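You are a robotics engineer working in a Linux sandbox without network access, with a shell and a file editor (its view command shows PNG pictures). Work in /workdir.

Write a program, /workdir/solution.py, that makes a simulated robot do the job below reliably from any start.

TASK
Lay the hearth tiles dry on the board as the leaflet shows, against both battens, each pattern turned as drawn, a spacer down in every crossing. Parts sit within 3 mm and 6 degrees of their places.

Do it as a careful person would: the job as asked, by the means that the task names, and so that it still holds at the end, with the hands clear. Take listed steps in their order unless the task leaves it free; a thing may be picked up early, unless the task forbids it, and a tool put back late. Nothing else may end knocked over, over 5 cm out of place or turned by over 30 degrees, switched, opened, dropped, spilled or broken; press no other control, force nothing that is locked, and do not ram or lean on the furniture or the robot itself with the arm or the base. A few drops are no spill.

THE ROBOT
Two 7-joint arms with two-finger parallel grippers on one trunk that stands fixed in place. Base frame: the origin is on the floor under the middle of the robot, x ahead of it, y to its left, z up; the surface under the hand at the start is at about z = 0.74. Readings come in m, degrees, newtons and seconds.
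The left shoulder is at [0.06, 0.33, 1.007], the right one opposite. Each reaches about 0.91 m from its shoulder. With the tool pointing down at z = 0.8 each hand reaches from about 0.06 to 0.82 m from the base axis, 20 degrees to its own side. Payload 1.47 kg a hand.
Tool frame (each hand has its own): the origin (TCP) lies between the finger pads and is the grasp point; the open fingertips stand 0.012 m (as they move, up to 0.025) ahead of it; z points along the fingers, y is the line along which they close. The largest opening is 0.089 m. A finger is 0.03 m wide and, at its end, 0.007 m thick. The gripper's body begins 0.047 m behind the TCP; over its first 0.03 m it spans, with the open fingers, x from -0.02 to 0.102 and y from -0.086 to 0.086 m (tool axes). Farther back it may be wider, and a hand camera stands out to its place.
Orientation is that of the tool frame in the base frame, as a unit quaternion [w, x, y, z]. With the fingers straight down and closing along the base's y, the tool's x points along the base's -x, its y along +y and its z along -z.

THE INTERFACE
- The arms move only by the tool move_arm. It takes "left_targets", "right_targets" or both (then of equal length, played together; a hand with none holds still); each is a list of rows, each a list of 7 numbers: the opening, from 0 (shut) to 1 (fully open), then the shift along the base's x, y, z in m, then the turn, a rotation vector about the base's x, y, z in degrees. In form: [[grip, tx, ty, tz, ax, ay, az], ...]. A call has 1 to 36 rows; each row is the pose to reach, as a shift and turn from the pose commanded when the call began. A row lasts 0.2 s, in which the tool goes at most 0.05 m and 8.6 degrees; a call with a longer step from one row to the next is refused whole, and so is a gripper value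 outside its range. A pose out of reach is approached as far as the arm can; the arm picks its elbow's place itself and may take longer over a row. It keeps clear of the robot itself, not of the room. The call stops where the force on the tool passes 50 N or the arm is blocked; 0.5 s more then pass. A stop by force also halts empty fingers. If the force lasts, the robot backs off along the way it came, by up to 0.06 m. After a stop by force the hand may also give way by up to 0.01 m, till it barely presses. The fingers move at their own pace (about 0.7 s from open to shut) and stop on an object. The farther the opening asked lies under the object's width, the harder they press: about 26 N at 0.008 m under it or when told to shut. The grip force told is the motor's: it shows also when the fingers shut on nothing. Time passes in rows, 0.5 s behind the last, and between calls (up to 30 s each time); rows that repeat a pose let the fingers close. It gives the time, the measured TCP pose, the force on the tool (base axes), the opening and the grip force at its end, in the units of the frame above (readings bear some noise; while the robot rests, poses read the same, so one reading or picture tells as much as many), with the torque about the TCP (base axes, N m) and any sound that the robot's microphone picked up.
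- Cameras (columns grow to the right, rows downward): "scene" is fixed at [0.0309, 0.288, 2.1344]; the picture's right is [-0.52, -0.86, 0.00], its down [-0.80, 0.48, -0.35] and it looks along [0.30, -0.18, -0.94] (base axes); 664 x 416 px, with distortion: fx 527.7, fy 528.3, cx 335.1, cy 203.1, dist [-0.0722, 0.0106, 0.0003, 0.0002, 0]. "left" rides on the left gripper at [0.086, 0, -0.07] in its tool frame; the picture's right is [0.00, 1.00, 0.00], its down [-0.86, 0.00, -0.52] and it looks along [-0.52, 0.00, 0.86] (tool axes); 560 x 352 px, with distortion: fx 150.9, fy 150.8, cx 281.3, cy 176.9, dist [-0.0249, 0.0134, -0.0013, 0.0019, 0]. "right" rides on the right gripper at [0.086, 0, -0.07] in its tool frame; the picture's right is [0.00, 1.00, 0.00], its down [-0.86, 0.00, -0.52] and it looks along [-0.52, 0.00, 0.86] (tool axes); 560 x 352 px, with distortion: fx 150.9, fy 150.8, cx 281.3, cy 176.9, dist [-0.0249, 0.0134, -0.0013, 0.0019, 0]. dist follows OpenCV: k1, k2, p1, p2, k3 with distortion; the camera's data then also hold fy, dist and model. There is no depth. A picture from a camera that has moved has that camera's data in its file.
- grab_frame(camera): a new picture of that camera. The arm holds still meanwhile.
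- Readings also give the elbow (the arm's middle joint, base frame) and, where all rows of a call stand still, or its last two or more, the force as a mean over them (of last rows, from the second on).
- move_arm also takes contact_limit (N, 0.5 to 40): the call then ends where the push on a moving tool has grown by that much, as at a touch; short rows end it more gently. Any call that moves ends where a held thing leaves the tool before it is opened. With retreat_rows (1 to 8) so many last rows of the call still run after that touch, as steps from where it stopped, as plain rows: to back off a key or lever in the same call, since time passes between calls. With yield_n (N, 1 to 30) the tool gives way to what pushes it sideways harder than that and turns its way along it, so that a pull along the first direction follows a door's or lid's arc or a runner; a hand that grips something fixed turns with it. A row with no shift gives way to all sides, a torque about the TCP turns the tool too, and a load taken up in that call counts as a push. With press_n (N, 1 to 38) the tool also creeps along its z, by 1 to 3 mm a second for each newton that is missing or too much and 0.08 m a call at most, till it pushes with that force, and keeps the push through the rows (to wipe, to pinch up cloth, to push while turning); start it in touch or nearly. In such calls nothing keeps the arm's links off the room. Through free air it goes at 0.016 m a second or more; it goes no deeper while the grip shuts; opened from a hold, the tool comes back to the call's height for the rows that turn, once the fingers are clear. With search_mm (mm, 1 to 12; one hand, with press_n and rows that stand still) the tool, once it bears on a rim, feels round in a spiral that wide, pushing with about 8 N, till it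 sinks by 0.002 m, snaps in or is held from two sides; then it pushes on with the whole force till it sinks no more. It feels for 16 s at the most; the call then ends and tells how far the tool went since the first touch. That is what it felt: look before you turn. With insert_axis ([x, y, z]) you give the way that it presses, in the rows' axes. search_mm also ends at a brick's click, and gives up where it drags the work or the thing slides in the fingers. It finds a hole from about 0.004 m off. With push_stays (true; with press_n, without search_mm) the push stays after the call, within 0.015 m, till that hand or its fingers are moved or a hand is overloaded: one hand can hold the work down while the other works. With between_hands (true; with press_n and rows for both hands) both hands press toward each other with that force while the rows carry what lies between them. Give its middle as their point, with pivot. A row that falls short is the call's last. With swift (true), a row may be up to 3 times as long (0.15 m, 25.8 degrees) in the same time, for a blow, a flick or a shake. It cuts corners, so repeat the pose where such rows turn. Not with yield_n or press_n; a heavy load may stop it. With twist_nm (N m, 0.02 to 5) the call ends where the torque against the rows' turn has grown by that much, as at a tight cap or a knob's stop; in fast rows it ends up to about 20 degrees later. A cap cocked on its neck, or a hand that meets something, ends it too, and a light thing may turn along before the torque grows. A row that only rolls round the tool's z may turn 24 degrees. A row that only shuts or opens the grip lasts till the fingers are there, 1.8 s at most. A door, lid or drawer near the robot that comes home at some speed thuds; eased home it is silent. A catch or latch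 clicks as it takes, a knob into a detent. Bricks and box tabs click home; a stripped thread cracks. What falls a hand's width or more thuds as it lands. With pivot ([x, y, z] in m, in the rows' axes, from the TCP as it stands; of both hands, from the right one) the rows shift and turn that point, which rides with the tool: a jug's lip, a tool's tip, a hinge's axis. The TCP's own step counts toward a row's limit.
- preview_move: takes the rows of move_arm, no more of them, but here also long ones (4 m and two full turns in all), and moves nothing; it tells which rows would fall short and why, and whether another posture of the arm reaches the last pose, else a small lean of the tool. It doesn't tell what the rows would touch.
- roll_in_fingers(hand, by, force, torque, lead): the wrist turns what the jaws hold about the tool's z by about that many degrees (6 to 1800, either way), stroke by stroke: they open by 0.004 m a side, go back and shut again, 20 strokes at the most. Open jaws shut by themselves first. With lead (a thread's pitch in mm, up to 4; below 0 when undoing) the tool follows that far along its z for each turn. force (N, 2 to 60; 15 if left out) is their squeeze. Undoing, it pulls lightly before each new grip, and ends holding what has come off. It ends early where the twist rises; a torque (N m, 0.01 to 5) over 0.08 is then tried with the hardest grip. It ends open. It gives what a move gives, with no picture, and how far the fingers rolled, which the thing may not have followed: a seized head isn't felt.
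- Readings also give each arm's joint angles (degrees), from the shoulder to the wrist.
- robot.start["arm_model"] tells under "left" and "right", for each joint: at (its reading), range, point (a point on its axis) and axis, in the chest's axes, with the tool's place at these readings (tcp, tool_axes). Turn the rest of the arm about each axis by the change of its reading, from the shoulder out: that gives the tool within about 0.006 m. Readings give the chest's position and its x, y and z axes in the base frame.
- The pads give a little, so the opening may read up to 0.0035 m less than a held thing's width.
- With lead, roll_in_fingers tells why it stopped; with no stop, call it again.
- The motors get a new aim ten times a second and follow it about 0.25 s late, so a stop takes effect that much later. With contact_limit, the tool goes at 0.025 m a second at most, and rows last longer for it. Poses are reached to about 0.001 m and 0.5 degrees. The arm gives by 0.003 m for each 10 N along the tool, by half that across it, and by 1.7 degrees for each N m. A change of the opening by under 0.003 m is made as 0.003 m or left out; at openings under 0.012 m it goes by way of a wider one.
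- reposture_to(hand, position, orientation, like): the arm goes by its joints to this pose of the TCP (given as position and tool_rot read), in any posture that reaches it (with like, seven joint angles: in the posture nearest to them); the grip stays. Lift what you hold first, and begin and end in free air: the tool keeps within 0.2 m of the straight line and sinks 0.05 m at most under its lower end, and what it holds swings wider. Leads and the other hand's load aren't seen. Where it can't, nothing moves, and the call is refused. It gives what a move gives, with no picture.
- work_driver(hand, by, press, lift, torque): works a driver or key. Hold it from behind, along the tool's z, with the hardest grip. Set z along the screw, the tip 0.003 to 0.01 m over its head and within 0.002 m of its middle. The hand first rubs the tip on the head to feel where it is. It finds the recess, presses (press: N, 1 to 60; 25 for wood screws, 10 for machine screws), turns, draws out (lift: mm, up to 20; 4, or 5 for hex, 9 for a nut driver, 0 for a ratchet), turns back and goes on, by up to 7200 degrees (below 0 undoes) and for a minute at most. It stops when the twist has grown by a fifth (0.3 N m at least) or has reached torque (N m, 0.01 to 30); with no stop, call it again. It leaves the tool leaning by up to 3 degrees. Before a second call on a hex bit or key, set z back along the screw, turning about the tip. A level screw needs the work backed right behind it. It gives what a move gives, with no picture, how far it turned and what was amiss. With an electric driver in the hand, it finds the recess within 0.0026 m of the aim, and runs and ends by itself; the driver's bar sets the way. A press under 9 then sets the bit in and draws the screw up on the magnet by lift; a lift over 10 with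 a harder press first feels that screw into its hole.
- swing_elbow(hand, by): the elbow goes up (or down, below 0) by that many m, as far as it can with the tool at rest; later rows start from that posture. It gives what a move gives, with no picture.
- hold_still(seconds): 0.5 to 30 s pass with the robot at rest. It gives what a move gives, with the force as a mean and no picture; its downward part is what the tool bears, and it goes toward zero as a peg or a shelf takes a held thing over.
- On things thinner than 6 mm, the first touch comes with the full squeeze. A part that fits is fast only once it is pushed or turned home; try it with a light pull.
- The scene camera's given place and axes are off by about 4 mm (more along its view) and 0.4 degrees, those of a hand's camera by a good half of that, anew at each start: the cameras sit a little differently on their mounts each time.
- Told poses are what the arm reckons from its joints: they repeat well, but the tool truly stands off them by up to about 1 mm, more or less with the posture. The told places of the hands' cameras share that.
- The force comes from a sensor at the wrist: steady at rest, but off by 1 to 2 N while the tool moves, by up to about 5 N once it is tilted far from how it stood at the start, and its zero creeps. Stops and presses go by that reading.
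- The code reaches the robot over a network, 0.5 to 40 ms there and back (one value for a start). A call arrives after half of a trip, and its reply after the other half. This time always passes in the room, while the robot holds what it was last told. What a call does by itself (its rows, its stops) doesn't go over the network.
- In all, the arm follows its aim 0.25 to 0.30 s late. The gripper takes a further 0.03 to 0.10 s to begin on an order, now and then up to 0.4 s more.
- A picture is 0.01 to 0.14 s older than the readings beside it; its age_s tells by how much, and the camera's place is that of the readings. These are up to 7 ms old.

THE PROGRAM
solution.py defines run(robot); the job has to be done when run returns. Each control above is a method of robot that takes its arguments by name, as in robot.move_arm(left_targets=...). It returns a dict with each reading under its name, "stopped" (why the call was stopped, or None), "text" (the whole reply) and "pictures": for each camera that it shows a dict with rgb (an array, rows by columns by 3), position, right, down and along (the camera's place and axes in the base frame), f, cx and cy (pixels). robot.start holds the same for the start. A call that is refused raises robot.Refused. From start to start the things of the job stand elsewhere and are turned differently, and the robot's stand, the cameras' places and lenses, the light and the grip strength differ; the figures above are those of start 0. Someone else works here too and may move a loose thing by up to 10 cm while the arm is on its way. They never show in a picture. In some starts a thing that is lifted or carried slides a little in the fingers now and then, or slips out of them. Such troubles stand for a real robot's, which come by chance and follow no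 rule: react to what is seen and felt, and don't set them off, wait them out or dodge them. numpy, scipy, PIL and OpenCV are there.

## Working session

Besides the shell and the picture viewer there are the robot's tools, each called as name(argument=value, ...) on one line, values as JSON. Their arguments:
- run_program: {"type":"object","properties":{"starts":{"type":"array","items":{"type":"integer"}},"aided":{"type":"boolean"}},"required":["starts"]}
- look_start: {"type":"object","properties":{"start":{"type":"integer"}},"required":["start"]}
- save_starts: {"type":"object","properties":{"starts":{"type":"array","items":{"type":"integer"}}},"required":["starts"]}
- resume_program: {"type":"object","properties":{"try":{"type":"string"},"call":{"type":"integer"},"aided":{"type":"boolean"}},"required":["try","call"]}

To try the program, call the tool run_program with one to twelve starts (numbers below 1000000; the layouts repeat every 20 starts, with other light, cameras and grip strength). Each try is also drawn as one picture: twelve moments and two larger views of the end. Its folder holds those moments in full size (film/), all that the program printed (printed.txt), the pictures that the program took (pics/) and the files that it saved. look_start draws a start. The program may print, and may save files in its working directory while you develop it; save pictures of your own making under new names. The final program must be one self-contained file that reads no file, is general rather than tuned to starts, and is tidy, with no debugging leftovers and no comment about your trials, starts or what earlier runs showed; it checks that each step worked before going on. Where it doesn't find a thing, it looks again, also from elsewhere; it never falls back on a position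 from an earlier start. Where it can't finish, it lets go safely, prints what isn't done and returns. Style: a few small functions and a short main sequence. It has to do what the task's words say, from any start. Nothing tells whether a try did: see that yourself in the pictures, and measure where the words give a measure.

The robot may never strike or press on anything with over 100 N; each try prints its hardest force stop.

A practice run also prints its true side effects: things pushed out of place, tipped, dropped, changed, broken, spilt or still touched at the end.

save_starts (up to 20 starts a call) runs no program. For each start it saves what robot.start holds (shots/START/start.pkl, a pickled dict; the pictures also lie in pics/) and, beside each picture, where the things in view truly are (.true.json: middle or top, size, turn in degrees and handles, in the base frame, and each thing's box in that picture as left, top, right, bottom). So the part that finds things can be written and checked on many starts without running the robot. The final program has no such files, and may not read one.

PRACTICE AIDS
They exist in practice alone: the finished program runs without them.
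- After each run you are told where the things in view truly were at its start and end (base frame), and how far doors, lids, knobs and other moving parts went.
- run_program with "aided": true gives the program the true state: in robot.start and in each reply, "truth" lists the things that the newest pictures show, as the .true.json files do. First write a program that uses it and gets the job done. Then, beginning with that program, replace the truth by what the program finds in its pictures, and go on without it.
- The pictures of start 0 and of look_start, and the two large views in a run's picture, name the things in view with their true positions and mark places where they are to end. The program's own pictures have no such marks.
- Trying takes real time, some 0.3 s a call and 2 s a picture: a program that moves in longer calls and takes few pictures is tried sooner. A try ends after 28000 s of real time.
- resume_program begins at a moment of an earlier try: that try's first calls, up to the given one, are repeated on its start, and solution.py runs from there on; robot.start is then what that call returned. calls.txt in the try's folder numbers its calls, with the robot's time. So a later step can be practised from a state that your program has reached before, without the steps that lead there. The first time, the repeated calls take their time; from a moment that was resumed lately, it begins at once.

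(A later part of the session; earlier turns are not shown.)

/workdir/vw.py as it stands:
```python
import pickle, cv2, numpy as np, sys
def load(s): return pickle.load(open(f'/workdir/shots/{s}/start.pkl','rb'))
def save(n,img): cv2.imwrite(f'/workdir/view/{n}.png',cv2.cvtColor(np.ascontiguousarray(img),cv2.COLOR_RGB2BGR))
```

View /workdir/view/sc0.png

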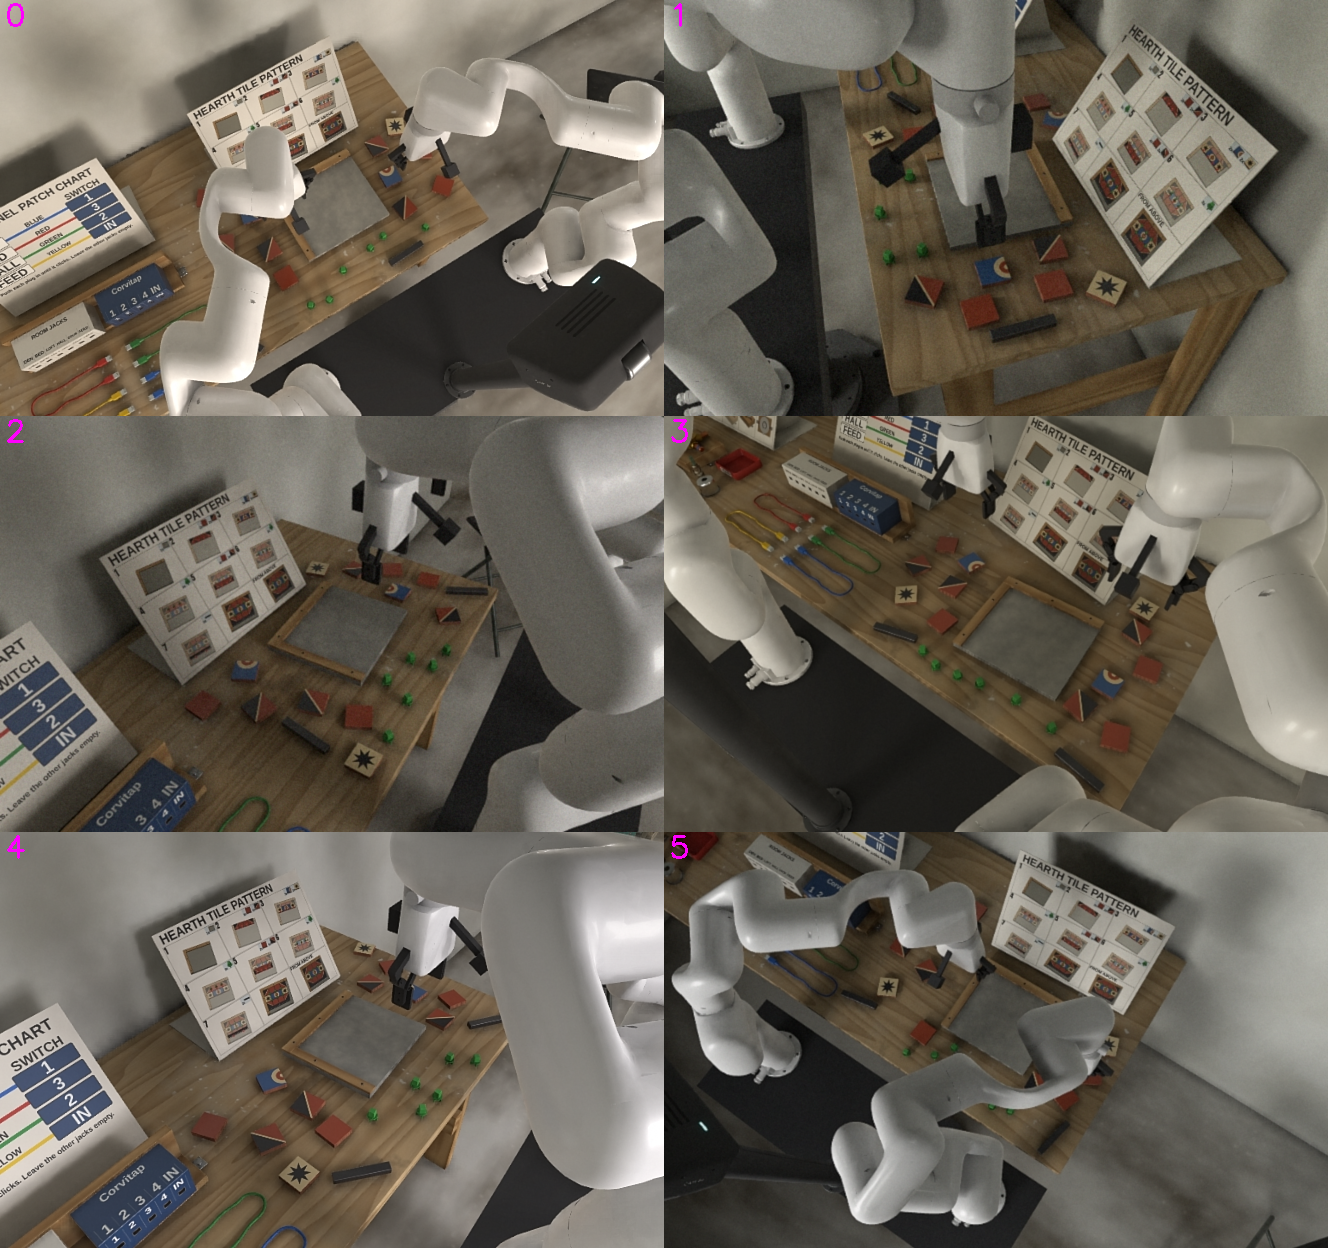

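View /workdir/view/sc6.png

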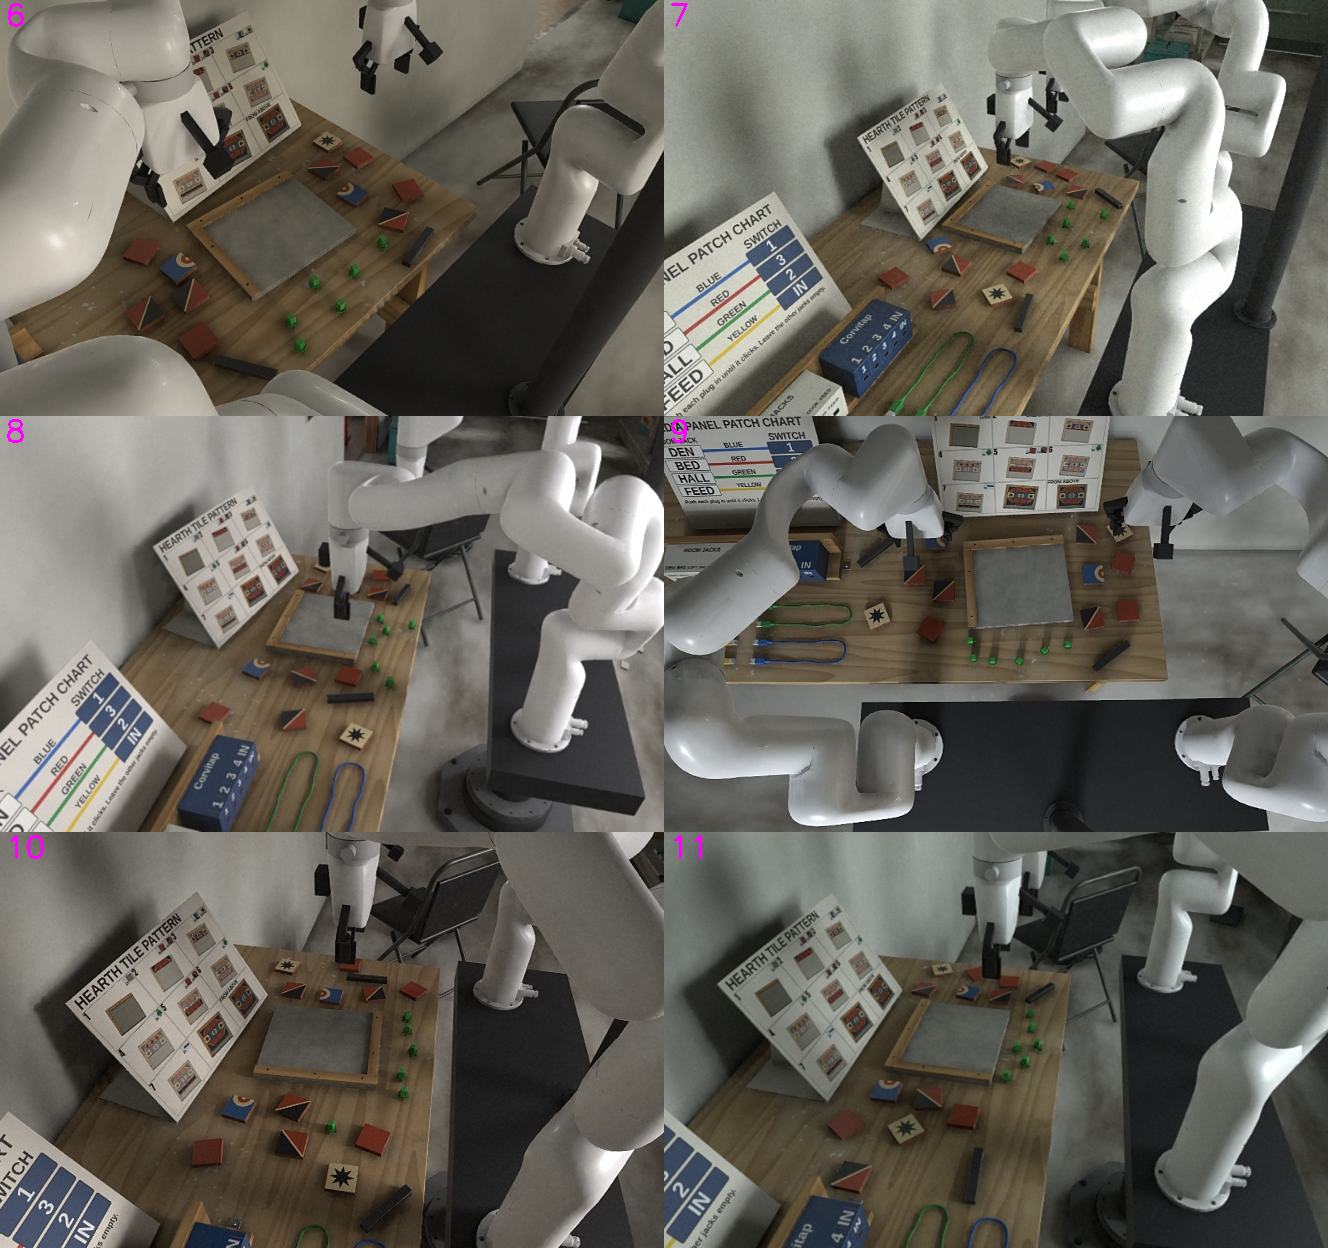

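View /workdir/view/sc12.png

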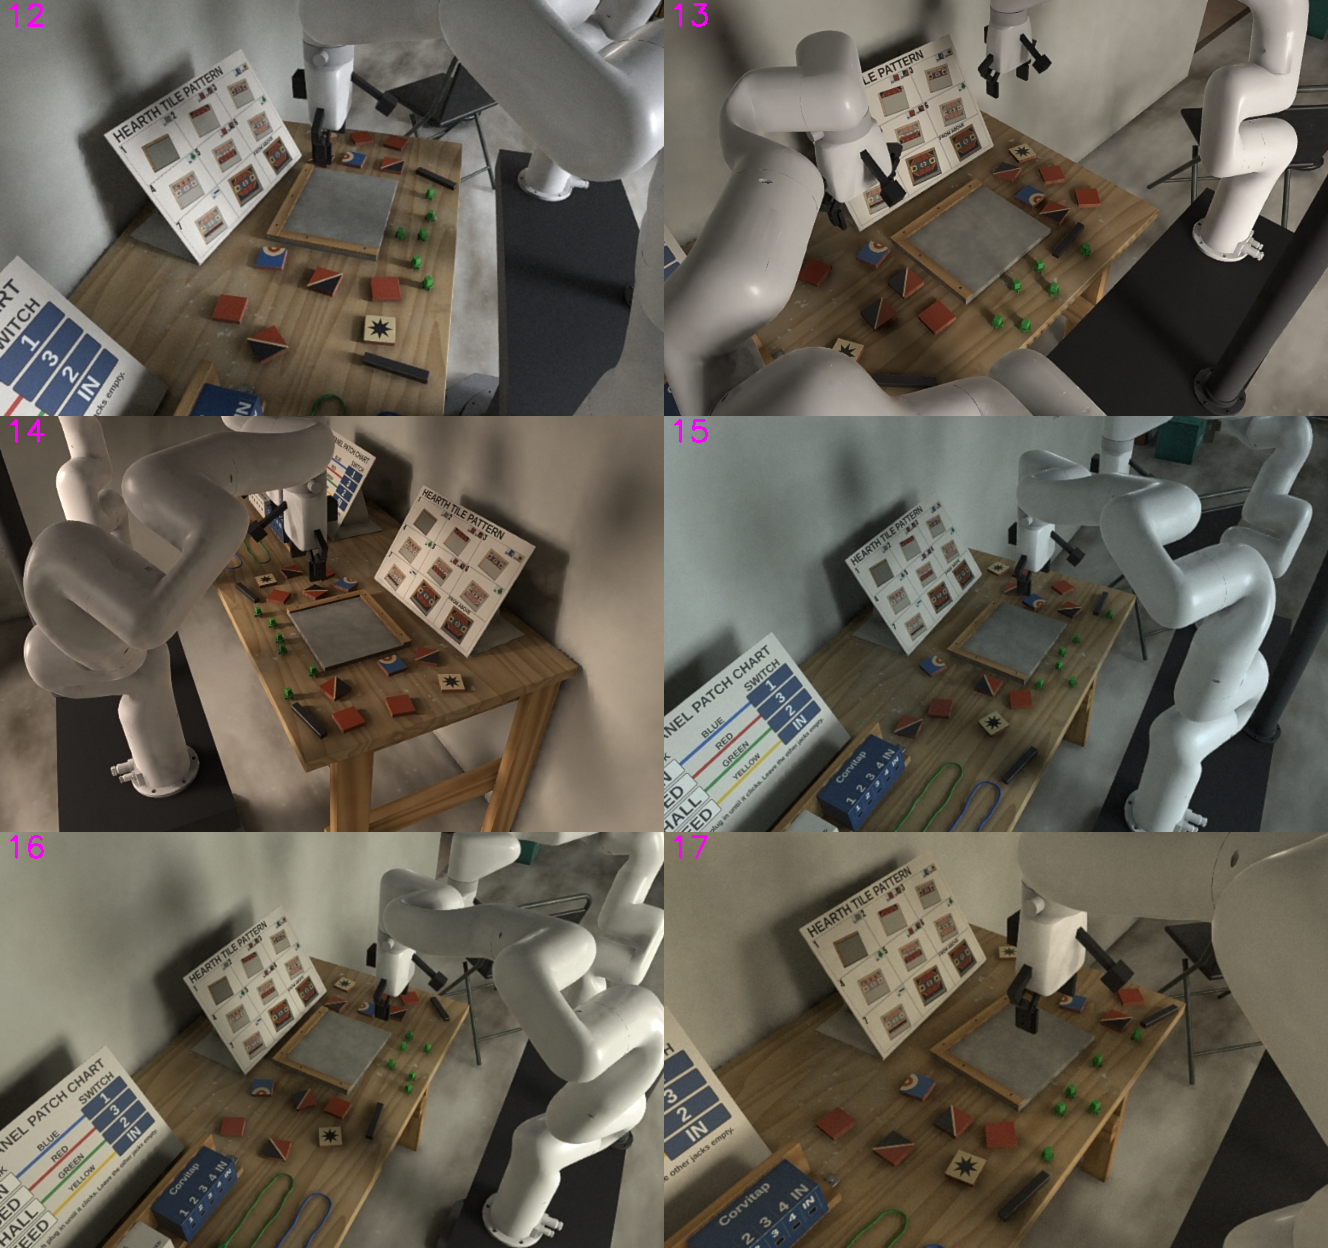

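look_start(start=10)

```text
time: 0.0
left_position: [0.3909, 0.0261, 1.0778]
left_tool_rot: [0.0, 0.0, 1.0, 0.0]
left_contact_force: [0.0, 0.0, 0.0]
left_moment: [0.0, 0.0, 0.0]
left_opening: 0.0887
left_gripper_force: 0.1
left_joint angles: [36.1, -5.8, 6.1, 105.1, 0.6, 80.7, -137.9]
left_elbow: [0.0751, 0.3119, 1.3041]
right_position: [0.4446, -0.2956, 1.0182]
right_tool_rot: [0.001, -0.001, 1.0, -0.001]
right_contact_force: [0.0, 0.0, 0.0]
right_moment: [0.0, 0.0, 0.0]
right_opening: 0.0887
right_gripper_force: 0.1
right_joint angles: [75.8, -37.3, -55.5, 124.8, -30.6, 80.1, -147.7]
right_elbow: [0.0639, -0.4901, 1.258]
chest position: [0.0001, -0.0001, 1.007]
chest axes: [[1.0, 0.0, 0.0], [0.0, 1.0, 0.0], [0.0, 0.0, 1.0]]
pictures: runs/002_start10/pics/000_scene.png, runs/002_start10/pics/000_right.png, runs/002_start10/pics/000_left.png
```

```bash
cd /workdir; python3 -c "
from vw import *
import json
for s in range(20):
    d=load(s); p=d['pictures']
    print(s,d['left_position'],d['right_position'],d['left_tool_rot'],d['right_tool_rot'],d['left_joint angles'],d['right_joint angles'],p['left']['rgb'].shape,p['left']['f'],p['right']['f'],p['scene']['rgb'].shape,p['scene']['f'],p['scene']['position'],d['chest position'])
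for s in [1,10,17]:
  d=load(s)
  save('a%d'%s,cv2.resize(d['pictures']['scene']['rgb'],None,fx=2.5,fy=2.5,interpolation=cv2.INTER_CUBIC))
"
```

```text
0 [0.4226, 0.1888, 1.0837] [0.3698, -0.1288, 1.0817] [0.0, 0.0, 1.0, 0.0] [0.0, 0.0, 1.0, 0.0] [77.2, -26.2, -43.9, 114.7, -17.9, 85.1, -142.0] [62.2, -23.4, -23.2, 118.9, -9.1, 82.9, -138.1] (352, 560, 3) 150.9 150.9 (416, 664, 3) 527.7 [0.0309 0.288  2.1344] [-0.0, 0.0001, 1.007]
1 [0.4919, 0.1192, 0.9908] [0.4126, -0.3381, 1.0461] [0.0, -0.001, 1.0, 0.0] [-0.001, 0.0, 1.0, 0.001] [16.2, 1.3, 9.9, 111.5, -0.2, 67.3, -153.7] [-60.4, -37.8, 43.9, 126.2, 25.4, 83.8, 153.9] (352, 560, 3) 150.9 150.9 (416, 664, 3) 527.7 [ 0.3138 -0.7444  1.4766] [0.0001, -0.0, 1.0072]
2 [0.3794, 0.0973, 1.0659] [0.4298, -0.3191, 1.018] [0.0, 0.0, 1.0, 0.0] [0.0, 0.0, 1.0, 0.0] [43.4, -16.4, -6.3, 117.5, -1.8, 78.8, -142.3] [66.1, -37.2, -50.5, 127.7, -28.3, 79.4, -152.3] (352, 560, 3) 150.9 150.9 (416, 664, 3) 473.4 [0.1242 0.671  1.4992] [0.0002, 0.0, 1.007]
3 [0.4531, 0.0977, 1.0354] [0.4145, -0.2782, 1.0734] [0.0, 0.001, 1.0, 0.0] [0.0, 0.0, 1.0, 0.0] [28.7, -4.3, 1.8, 110.5, 0.1, 73.8, -149.6] [73.4, -39.2, -46.0, 120.7, -27.1, 89.0, -144.8] (352, 560, 3) 150.9 150.9 (416, 664, 3) 467.3 [-0.0947 -0.3799  1.6073] [-0.0001, 0.0001, 1.0072]
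4 [0.3874, 0.0576, 1.0655] [0.4699, -0.3808, 1.0318] [0.0, 0.0, 1.0, -0.001] [0.0, 0.0, 1.0, 0.0] [36.6, -10.5, 2.8, 112.0, 0.6, 78.4, -140.7] [-60.4, -19.3, 46.4, 119.2, 14.4, 74.9, 160.5] (352, 560, 3) 150.9 150.9 (416, 664, 3) 480.1 [0.1187 0.6081 1.5129] [-0.0, 0.0, 1.0069]
5 [0.462, -0.0267, 1.0117] [0.3946, -0.3442, 1.0393] [0.0, 0.0, 1.0, 0.0] [-0.002, -0.002, 1.0, 0.001] [34.8, 11.8, 7.6, 95.1, -1.6, 73.2, -137.3] [-62.7, -43.2, 43.4, 129.7, 28.1, 85.4, 149.2] (352, 560, 3) 150.9 150.9 (416, 664, 3) 527.7 [ 0.0892 -0.3704  2.1065] [-0.0, -0.0001, 1.007]
6 [0.4058, 0.2227, 1.0612] [0.4111, -0.2128, 1.0268] [0.0, 0.0, 1.0, 0.0] [0.0, 0.0, 1.0, 0.001] [78.2, -36.3, -45.0, 122.5, -24.8, 85.4, -138.6] [76.1, -33.1, -46.0, 126.9, -23.6, 78.4, -139.8] (352, 560, 3) 150.9 150.9 (416, 664, 3) 527.7 [-0.1147  0.4725  1.5539] [-0.0, 0.0001, 1.0071]
7 [0.4623, 0.0157, 1.0187] [0.5044, -0.3788, 0.9824] [0.0, 0.0, 1.0, 0.0] [0.0, 0.0, 1.0, 0.0] [23.6, 6.6, 15.3, 100.8, -1.8, 72.9, -140.7] [83.1, -33.1, -75.7, 117.8, -33.4, 74.3, -159.9] (352, 560, 3) 150.9 150.9 (416, 664, 3) 527.7 [0.0274 0.9673 1.5355] [0.0001, 0.0001, 1.007]
8 [0.4955, 0.3198, 1.0034] [0.44, -0.1451, 1.0028] [-0.001, 0.001, 1.0, 0.001] [0.0, 0.001, 1.0, -0.001] [76.0, -21.9, -65.8, 118.5, -21.1, 72.2, -161.5] [83.4, -17.3, -51.7, 121.6, -14.5, 70.0, -141.8] (352, 560, 3) 150.9 150.9 (416, 664, 3) 527.7 [0.299  1.1793 1.6156] [0.0, -0.0001, 1.0071]
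9 [0.4509, 0.2857, 1.0074] [0.4443, -0.1305, 1.0602] [0.001, 0.0, 1.0, 0.001] [0.0, 0.0, 1.0, 0.0] [87.7, -45.8, -61.1, 123.9, -39.3, 84.1, -139.2] [62.5, -10.8, -31.8, 111.4, -5.8, 77.9, -147.6] (352, 560, 3) 150.9 150.9 (416, 664, 3) 436.0 [0.0391 0.1303 1.7819] [0.0001, 0.0, 1.0069]
10 [0.3909, 0.0261, 1.0778] [0.4446, -0.2956, 1.0182] [0.0, 0.0, 1.0, 0.0] [0.001, -0.001, 1.0, -0.001] [36.1, -5.8, 6.1, 105.1, 0.6, 80.7, -137.9] [75.8, -37.3, -55.5, 124.8, -30.6, 80.1, -147.7] (352, 560, 3) 150.9 150.9 (416, 664, 3) 472.0 [0.2841 0.6853 1.4958] [0.0001, -0.0001, 1.007]
11 [0.4402, 0.1427, 1.0314] [0.4257, -0.1816, 1.0017] [0.0, 0.0, 1.0, -0.001] [0.0, 0.0, 1.0, 0.0] [40.3, -10.9, -12.9, 117.7, -2.5, 73.0, -151.6] [81.8, -26.8, -51.0, 126.4, -21.6, 72.4, -139.2] (352, 560, 3) 150.9 150.9 (416, 664, 3) 464.5 [0.305  0.8425 1.4294] [0.0, -0.0001, 1.0069]
12 [0.5103, 0.0013, 1.0005] [0.4552, -0.4562, 1.067] [0.0, 0.0, 1.0, 0.0] [0.001, 0.0, 1.0, 0.001] [18.0, 17.0, 21.4, 91.0, -6.4, 73.2, -139.6] [-68.0, -18.1, 42.8, 113.5, 12.5, 80.2, 151.3] (352, 560, 3) 150.9 150.9 (416, 664, 3) 467.6 [0.3411 0.6516 1.4257] [-0.0001, -0.0001, 1.007]
13 [0.4592, 0.2725, 1.018] [0.5749, -0.1943, 0.9787] [0.002, -0.001, 1.0, 0.001] [0.0, 0.001, 1.0, 0.0] [96.3, -51.2, -62.5, 120.1, -43.9, 89.8, -133.8] [-32.1, 18.0, 53.5, 100.4, -15.3, 69.3, -154.4] (352, 560, 3) 150.9 150.9 (416, 664, 3) 527.7 [-0.1014  0.5555  1.5947] [-0.0001, 0.0001, 1.0072]
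14 [0.4568, 0.0745, 1.0182] [0.3984, -0.2356, 1.0654] [0.0, -0.001, 1.0, 0.0] [0.0, 0.0, 1.0, 0.0] [27.6, -1.2, 5.1, 109.8, 0.1, 71.4, -147.2] [76.0, -38.5, -43.3, 123.4, -25.4, 87.0, -139.1] (352, 560, 3) 150.9 150.9 (416, 664, 3) 527.7 [ 0.0995 -1.0406  1.5434] [-0.0001, 0.0003, 1.0071]
15 [0.4541, 0.0889, 1.0452] [0.3969, -0.239, 1.0876] [0.0, 0.0, 1.0, 0.0] [0.002, 0.0, 1.0, -0.001] [28.9, -3.4, 2.6, 107.9, 0.1, 75.5, -148.7] [76.8, -38.9, -42.4, 119.9, -25.3, 90.7, -138.9] (352, 560, 3) 150.9 150.9 (416, 664, 3) 527.7 [0.0833 0.9501 1.7076] [0.0, -0.0001, 1.0071]
16 [0.4317, 0.1671, 1.0668] [0.4156, -0.2036, 1.0201] [0.0, 0.0, 1.0, 0.0] [0.0, 0.001, 1.0, -0.001] [39.6, -14.7, -13.8, 115.3, -3.5, 79.0, -153.2] [79.6, -32.2, -48.5, 126.5, -24.2, 77.4, -138.4] (352, 560, 3) 150.9 150.9 (416, 664, 3) 527.7 [0.1207 0.9973 1.7572] [-0.0001, -0.0, 1.0069]
17 [0.4282, 0.1755, 1.054] [0.4677, -0.2971, 1.0089] [0.0, 0.0, 1.0, 0.0] [0.0, 0.0, 1.0, 0.0] [39.4, -16.1, -14.4, 118.6, -4.1, 77.0, -153.6] [71.5, -26.8, -56.9, 122.7, -23.1, 74.0, -155.6] (352, 560, 3) 150.9 150.9 (416, 664, 3) 527.7 [0.153  0.6774 1.4937] [-0.0, -0.0002, 1.0071]
18 [0.4895, 0.0872, 1.0278] [0.3822, -0.2602, 1.0618] [0.0, -0.001, 1.0, 0.0] [0.0, -0.001, 1.0, 0.0] [15.5, 2.9, 14.4, 103.7, -0.8, 73.5, -149.9] [73.3, -44.2, -41.7, 126.8, -27.6, 89.3, -138.9] (352, 560, 3) 150.9 150.9 (416, 664, 3) 527.7 [ 0.2257 -0.8274  1.2531] [0.0002, 0.0, 1.0069]
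19 [0.4365, 0.308, 1.0297] [0.4441, -0.1283, 0.9852] [0.0, 0.001, 1.0, -0.001] [0.0, -0.001, 1.0, 0.0] [90.9, -57.6, -57.2, 122.3, -45.5, 95.7, -134.8] [42.6, -7.6, -14.2, 122.0, -2.0, 65.4, -150.7] (352, 560, 3) 150.9 150.9 (416, 664, 3) 483.8 [-0.0436  0.5182  1.6065] [0.0, 0.0001, 1.0069]
```

View /workdir/view/a10.png

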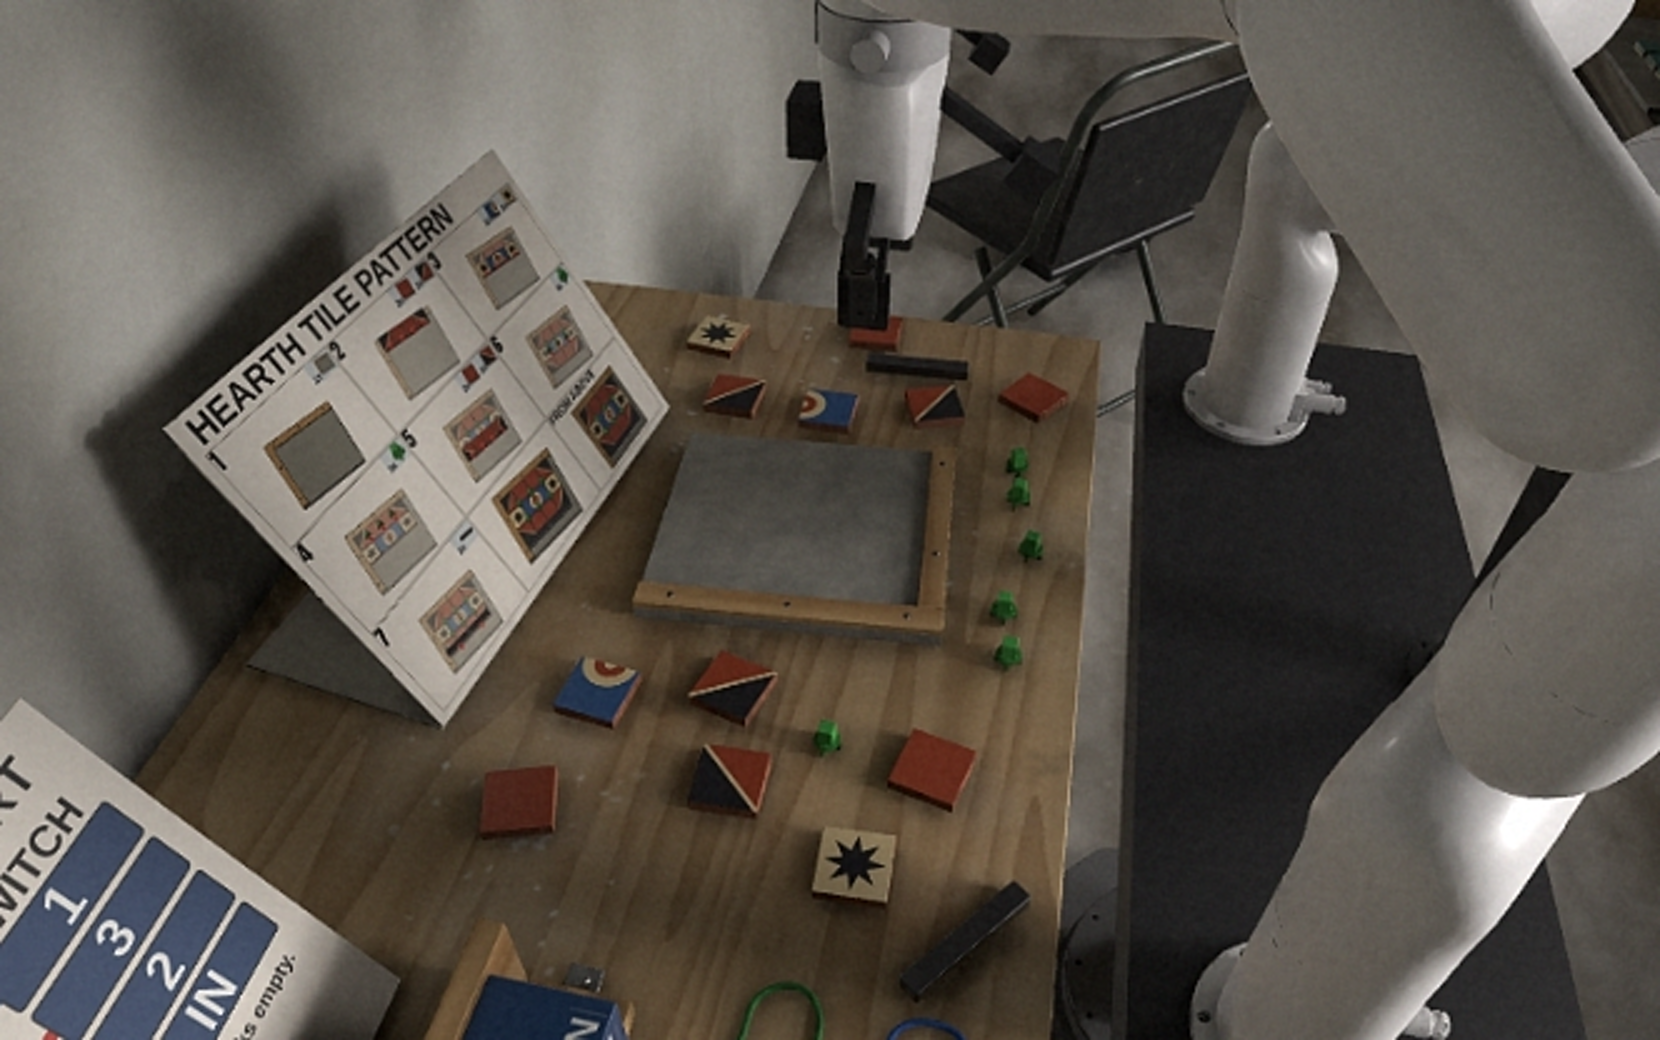

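View /workdir/runs/002_start10/pics/000_scene.png

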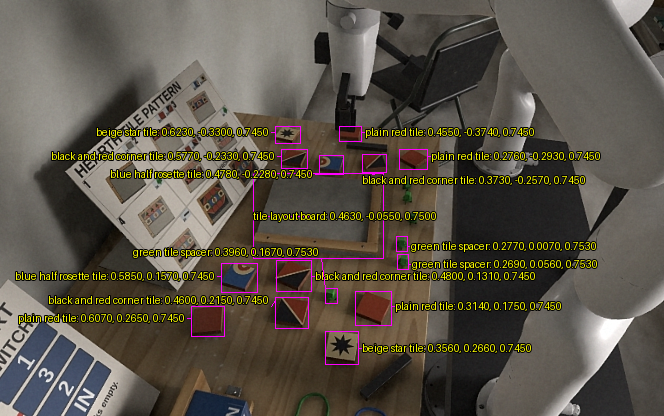

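```bash
cd /workdir; ls -R runs | head -30; cat > geo.py <<'E'
import numpy as np, cv2
def K(p): return np.array([[p['f'],0,p['cx']],[0,p.get('fy',p['f']),p['cy']],[0,0,1.]])
def Rcw(p): return np.array([p['right'],p['down'],p['along']],float)
def rays(p,uv):
    n=cv2.undistortPoints(np.array(uv,float).reshape(-1,1,2),K(p),np.array(p['dist'],float)).reshape(-1,2)
    return np.c_[n,np.ones(len(n))]@Rcw(p)
def onz(p,uv,z):
    r=rays(p,uv); o=np.array(p['position']); return o+r*((z-o[2])/r[:,2])[:,None]
def proj(p,X):
    c=(np.asarray(X,float).reshape(-1,3)-p['position'])@Rcw(p).T
    return cv2.projectPoints(c,np.zeros(3),np.zeros(3),K(p),np.array(p['dist'],float))[0].reshape(-1,2)
E
python3 - <<'E'
from vw import *; from geo import *
d=load(10); p=d['pictures']['scene']
uv=(np.array([[165,428],[493,150],[668,408],[443,726]])+.5)/2.5-.5
b=onz(p,uv[2:],0.742); print(b)
# top corners: rectangle constraint
e=b[0]-b[1]; e/=np.linalg.norm(e)
r=rays(p,uv[:2]); o=p['position']
for ri,bi in zip(r,b[::-1]):
    t=((bi-o)@e)/(ri@e); print(o+t*ri)
E
```

```text
runs:
002_start10

runs/002_start10:
pics

runs/002_start10/pics:
000_left.json
000_left.png
000_right.json
000_right.png
000_scene.json
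000_scene.png
[[ 0.64800527 -0.20764755  0.742     ]
 [ 0.70011296  0.21018193  0.742     ]]
[0.847129   0.1918475  1.00570056]
[ 0.79505909 -0.22598669  1.0043932 ]
```

```bash
cd /workdir; cat > plib.py <<'E'
import numpy as np, pickle
from scipy.spatial.transform import Rotation as Rot
DOWN=np.diag([-1.,1.,-1.])
def Rz(d): return Rot.from_euler('z',d,degrees=True).as_matrix()
def Ry(d): return Rot.from_euler('y',d,degrees=True).as_matrix()
def Rx(d): return Rot.from_euler('x',d,degrees=True).as_matrix()
def qR(q): return Rot.from_quat([q[1],q[2],q[3],q[0]]).as_matrix()
class P:
    def __init__(s,robot): s.r=robot; s.last=robot.start; s.g={'left':1,'right':1}; s.n=0
    def pose(s,h): return np.array(s.last[h+'_position']),qR(s.last[h+'_tool_rot'])
    def go(s,h,p=None,R=None,g=None,step=0.04,hold=0,**kw):
        p0,R0=s.pose(h)
        if p is None: p=p0
        if R is None: R=R0
        if g is not None: s.g[h]=g
        d=np.array(p)-p0; rv=Rot.from_matrix(R@R0.T).as_rotvec(degrees=True)
        n=max(1,int(np.ceil(max(np.linalg.norm(d)/step,np.linalg.norm(rv)/8))))
        rows=[[s.g[h],*map(float,d*i/n),*map(float,rv*i/n)] for i in range(1,n+1)]
        rows+= [rows[-1]]*hold
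        s.last=s.r.move_arm(**{h+'_targets':rows},**kw)
        if s.last['stopped']: print('STOP',s.last['stopped'])
        return s.last
    def pic(s,c,name=None):
        r=s.r.grab_frame(camera=c); p=r['pictures'][c]
        pickle.dump(dict(p,tool=s.last.get(c+'_position'),rot=s.last.get(c+'_tool_rot'),opening=s.last.get(c+'_opening'),truth=r.get('truth')),open(f'{name or "p%03d"%s.n}.pkl','wb')); s.n+=1
        return p
E
cat > probe1.py <<'E'
def run(robot):
    a=P(robot)
    bl=np.array([0.700,0.210,0.742]); br=np.array([0.648,-0.208,0.742]); tl=np.array([0.847,0.192,1.0057])
    u=(br-bl); v=(tl-bl)
    un=u/np.linalg.norm(u); vn=v/np.linalg.norm(v); n=np.cross(un,vn)
    R=np.c_[-vn,-un,-n]
    print(R,np.linalg.det(R))
    r=a.go('right',[0.35,-0.45,1.05]); print(r['text']); print(r.keys(), r['pictures'].keys())
    a.go('left',[0.45,0.05,1.05],R)
    for j,fv in enumerate([0.74,0.45,0.17]):
        for i,fu in enumerate([0.18,0.5,0.82]):
            cam=bl+u*fu+v*(fv-0.1)+n*0.11
            a.go('left',cam-R@[0.086,0,-0.07],R,hold=1)
            a.pic('left',f'L{j}{i}')
    a.go('left',[0.45,0.0,0.95],R)
    a.go('left',[0.45,-0.05,0.90],DOWN); a.pic('left','B0')
    a.go('left',[0.33,0.01,0.81],DOWN); a.pic('left','S0')
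    a.go('left',[0.42,0.167,0.80],DOWN); a.pic('left','S1')
    a.go('left',[0.36,0.167,0.775],DOWN); a.pic('left','S2')
    a.go('left',[0.36,0.30,0.80],DOWN); a.pic('left','S3')
    a.go('left',[0.50,0.15,0.80],DOWN); a.pic('left','S4')
    a.go('left',[0.45,-0.02,0.80],DOWN); a.pic('left','S5')
E
cat plib.py probe1.py > solution.py
```

```text
(no output)
```

run_program(starts=[10], aided=true)

```text
start 10: the program ran to its end; ended at 35 s after 35 calls; force stops 0; side effects: none; picture: runs/003_start10/film.png
truly, at the start (base frame, m): tile layout board middle [0.463, -0.055, 0.75], turned 5.0 degrees; black and red corner tile middle [0.46, 0.215, 0.745], turned -88.0 degrees; plain red tile middle [0.314, 0.175, 0.745], turned -13.0 degrees; plain red tile middle [0.276, -0.293, 0.745], turned -122.0 degrees; black and red corner tile middle [0.373, -0.257, 0.745], turned 20.0 degrees; beige star tile middle [0.623, -0.33, 0.745], turned 81.0 degrees; blue half rosette tile middle [0.585, 0.157, 0.745], turned -97.0 degrees; blue half rosette tile middle [0.478, -0.228, 0.745], turned 0.0 degrees; beige star tile middle [0.356, 0.266, 0.745], turned -88.0 degrees; black and red corner tile middle [0.48, 0.131, 0.745], turned -15.0 degrees; plain red tile middle [0.607, 0.265, 0.745], turned 108.0 degrees; plain red tile middle [0.455, -0.374, 0.745], turned 3.0 degrees; black and red corner tile middle [0.577, -0.233, 0.745], turned -2.0 degrees; green tile spacer middle [0.396, 0.167, 0.753], turned 173.0 degrees; green tile spacer middle [0.269, 0.056, 0.753], turned -179.0 degrees; green tile spacer middle [0.277, 0.007, 0.753], turned 94.0 degrees
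truly, at the end (base frame, m): tile layout board middle [0.463, -0.055, 0.75], turned 5.0 degrees; black and red corner tile middle [0.46, 0.215, 0.745], turned -88.0 degrees; plain red tile middle [0.314, 0.175, 0.745], turned -13.0 degrees; plain red tile middle [0.276, -0.293, 0.745], turned -122.0 degrees; black and red corner tile middle [0.373, -0.257, 0.745], turned 20.0 degrees; beige star tile middle [0.623, -0.33, 0.745], turned 81.0 degrees; blue half rosette tile middle [0.585, 0.157, 0.745], turned -97.0 degrees; blue half rosette tile middle [0.478, -0.228, 0.745], turned 0.0 degrees; beige star tile middle [0.356, 0.266, 0.745], turned -88.0 degrees; black and red corner tile middle [0.48, 0.131, 0.745], turned -15.0 degrees; plain red tile middle [0.607, 0.265, 0.745], turned 108.0 degrees; plain red tile middle [0.455, -0.374, 0.745], turned 3.0 degrees; black and red corner tile middle [0.577, -0.233, 0.745], turned -2.0 degrees; green tile spacer middle [0.396, 0.167, 0.753], turned 173.0 degrees; green tile spacer middle [0.269, 0.056, 0.753], turned -179.0 degrees; green tile spacer middle [0.277, 0.007, 0.753], turned 94.0 degrees
[[-0.48604486  0.12345033  0.86523555]
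 [ 0.0595157   0.99235075 -0.10763696]
 [-0.87190497 -0.         -0.48967422]] 0.9999991127247243
time: 1.6
left_position: [0.391, 0.0261, 1.0779]
left_tool_rot: [0.0, 0.0, 1.0, 0.0]
left_contact_force: [-0.4, 0.2, 0.2]
left_moment: [-0.02, -0.06, 0.0]
left_opening: 0.0887
left_gripper_force: 0.1
left_joint angles: [36.1, -5.8, 6.1, 105.1, 0.6, 80.7, -137.9]
left_elbow: [0.0751, 0.3119, 1.3041]
right_position: [0.349, -0.4498, 1.0499]
right_tool_rot: [0.003, -0.001, 1.0, 0.0]
right_contact_force: [0.3, 0.2, 0.1]
right_moment: [-0.02, 0.05, 0.0]
right_opening: 0.0887
right_gripper_force: 0.0
right_joint angles: [53.3, -60.0, -45.4, 129.7, -38.7, 98.3, -160.5]
right_elbow: [-0.0501, -0.5409, 1.1861]
right joints allow a turn about the tool's z of: [360.0, -50.0]
chest position: [0.0001, -0.0001, 1.007]
chest axes: [[1.0, -0.0001, 0.0], [0.0001, 1.0, 0.0], [0.0, 0.0, 1.0]]
dict_keys(['stopped', 'text', 'time', 'left_position', 'left_tool_rot', 'left_contact_force', 'left_moment', 'left_opening', 'left_gripper_force', 'left_joint angles', 'left_elbow', 'right_position', 'right_tool_rot', 'right_contact_force', 'right_moment', 'right_opening', 'right_gripper_force', 'right_joint angles', 'right_elbow', "right joints allow a turn about the tool's z of", 'chest position', 'chest axes', 'truth', 'pictures']) dict_keys([])
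```

```bash
cd /workdir; ls runs/003_start10 runs/003_start10/pics; cat runs/003_start10/calls.txt | head -20; python3 - <<'E'
from vw import *; from geo import *
bl=np.array([0.700,0.210,0.742]); br=np.array([0.648,-0.208,0.742]); tl=np.array([0.847,0.192,1.0057])
u=br-bl; v=tl-bl
rows=[]
import glob
for j,fv in enumerate([0.74,0.45,0.17]):
    r=[]
    for i,fu in enumerate([0.18,0.5,0.82]):
        p=pickle.load(open(glob.glob(f'runs/003_start10/**/L{j}{i}.pkl',recursive=True)[0],'rb'))
        a,b=np.meshgrid(np.linspace(fu-.2,fu+.2,640),np.linspace(fv+.19,fv-.19,436))
        X=bl+a[...,None]*u+b[...,None]*v
        uv=proj(p,X).reshape(*a.shape,2).astype('f4')
        r.append(cv2.remap(p['rgb'],uv[...,0],uv[...,1],cv2.INTER_CUBIC))
    rows.append(np.hstack(r))
save('leaf',np.vstack(rows))
E
```

```text
runs/003_start10:
B0.pkl
L00.pkl
L01.pkl
L02.pkl
L10.pkl
L11.pkl
L12.pkl
L20.pkl
L21.pkl
L22.pkl
S0.pkl
S1.pkl
S2.pkl
S3.pkl
S4.pkl
S5.pkl
calls.txt
film
film.png
pics
printed.txt
solution.py

runs/003_start10/pics:
000_left.json
000_left.png
000_right.json
000_right.png
000_scene.json
000_scene.png
005_left.json
005_left.png
007_left.json
007_left.png
009_left.json
009_left.png
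012_left.json
012_left.png
014_left.json
014_left.png
016_left.json
016_left.png
019_left.json
019_left.png
021_left.json
021_left.png
023_left.json
023_left.png
027_left.json
027_left.png
029_left.json
029_left.png
032_left.json
032_left.png
034_left.json
034_left.png
036_left.json
036_left.png
038_left.json
038_left.png
041_left.json
041_left.png
1 1.6 s move_arm
2 3.8 s move_arm
3 6.5 s move_arm
4 6.6 s grab_frame
5 8.3 s move_arm
6 8.3 s grab_frame
7 10.0 s move_arm
8 10.0 s grab_frame
9 12.5 s move_arm
10 12.5 s grab_frame
11 14.1 s move_arm
12 14.1 s grab_frame
13 15.8 s move_arm
14 15.9 s grab_frame
15 18.4 s move_arm
16 18.4 s grab_frame
17 20.1 s move_arm
18 20.2 s grab_frame
19 21.7 s move_arm
20 21.8 s grab_frame
```

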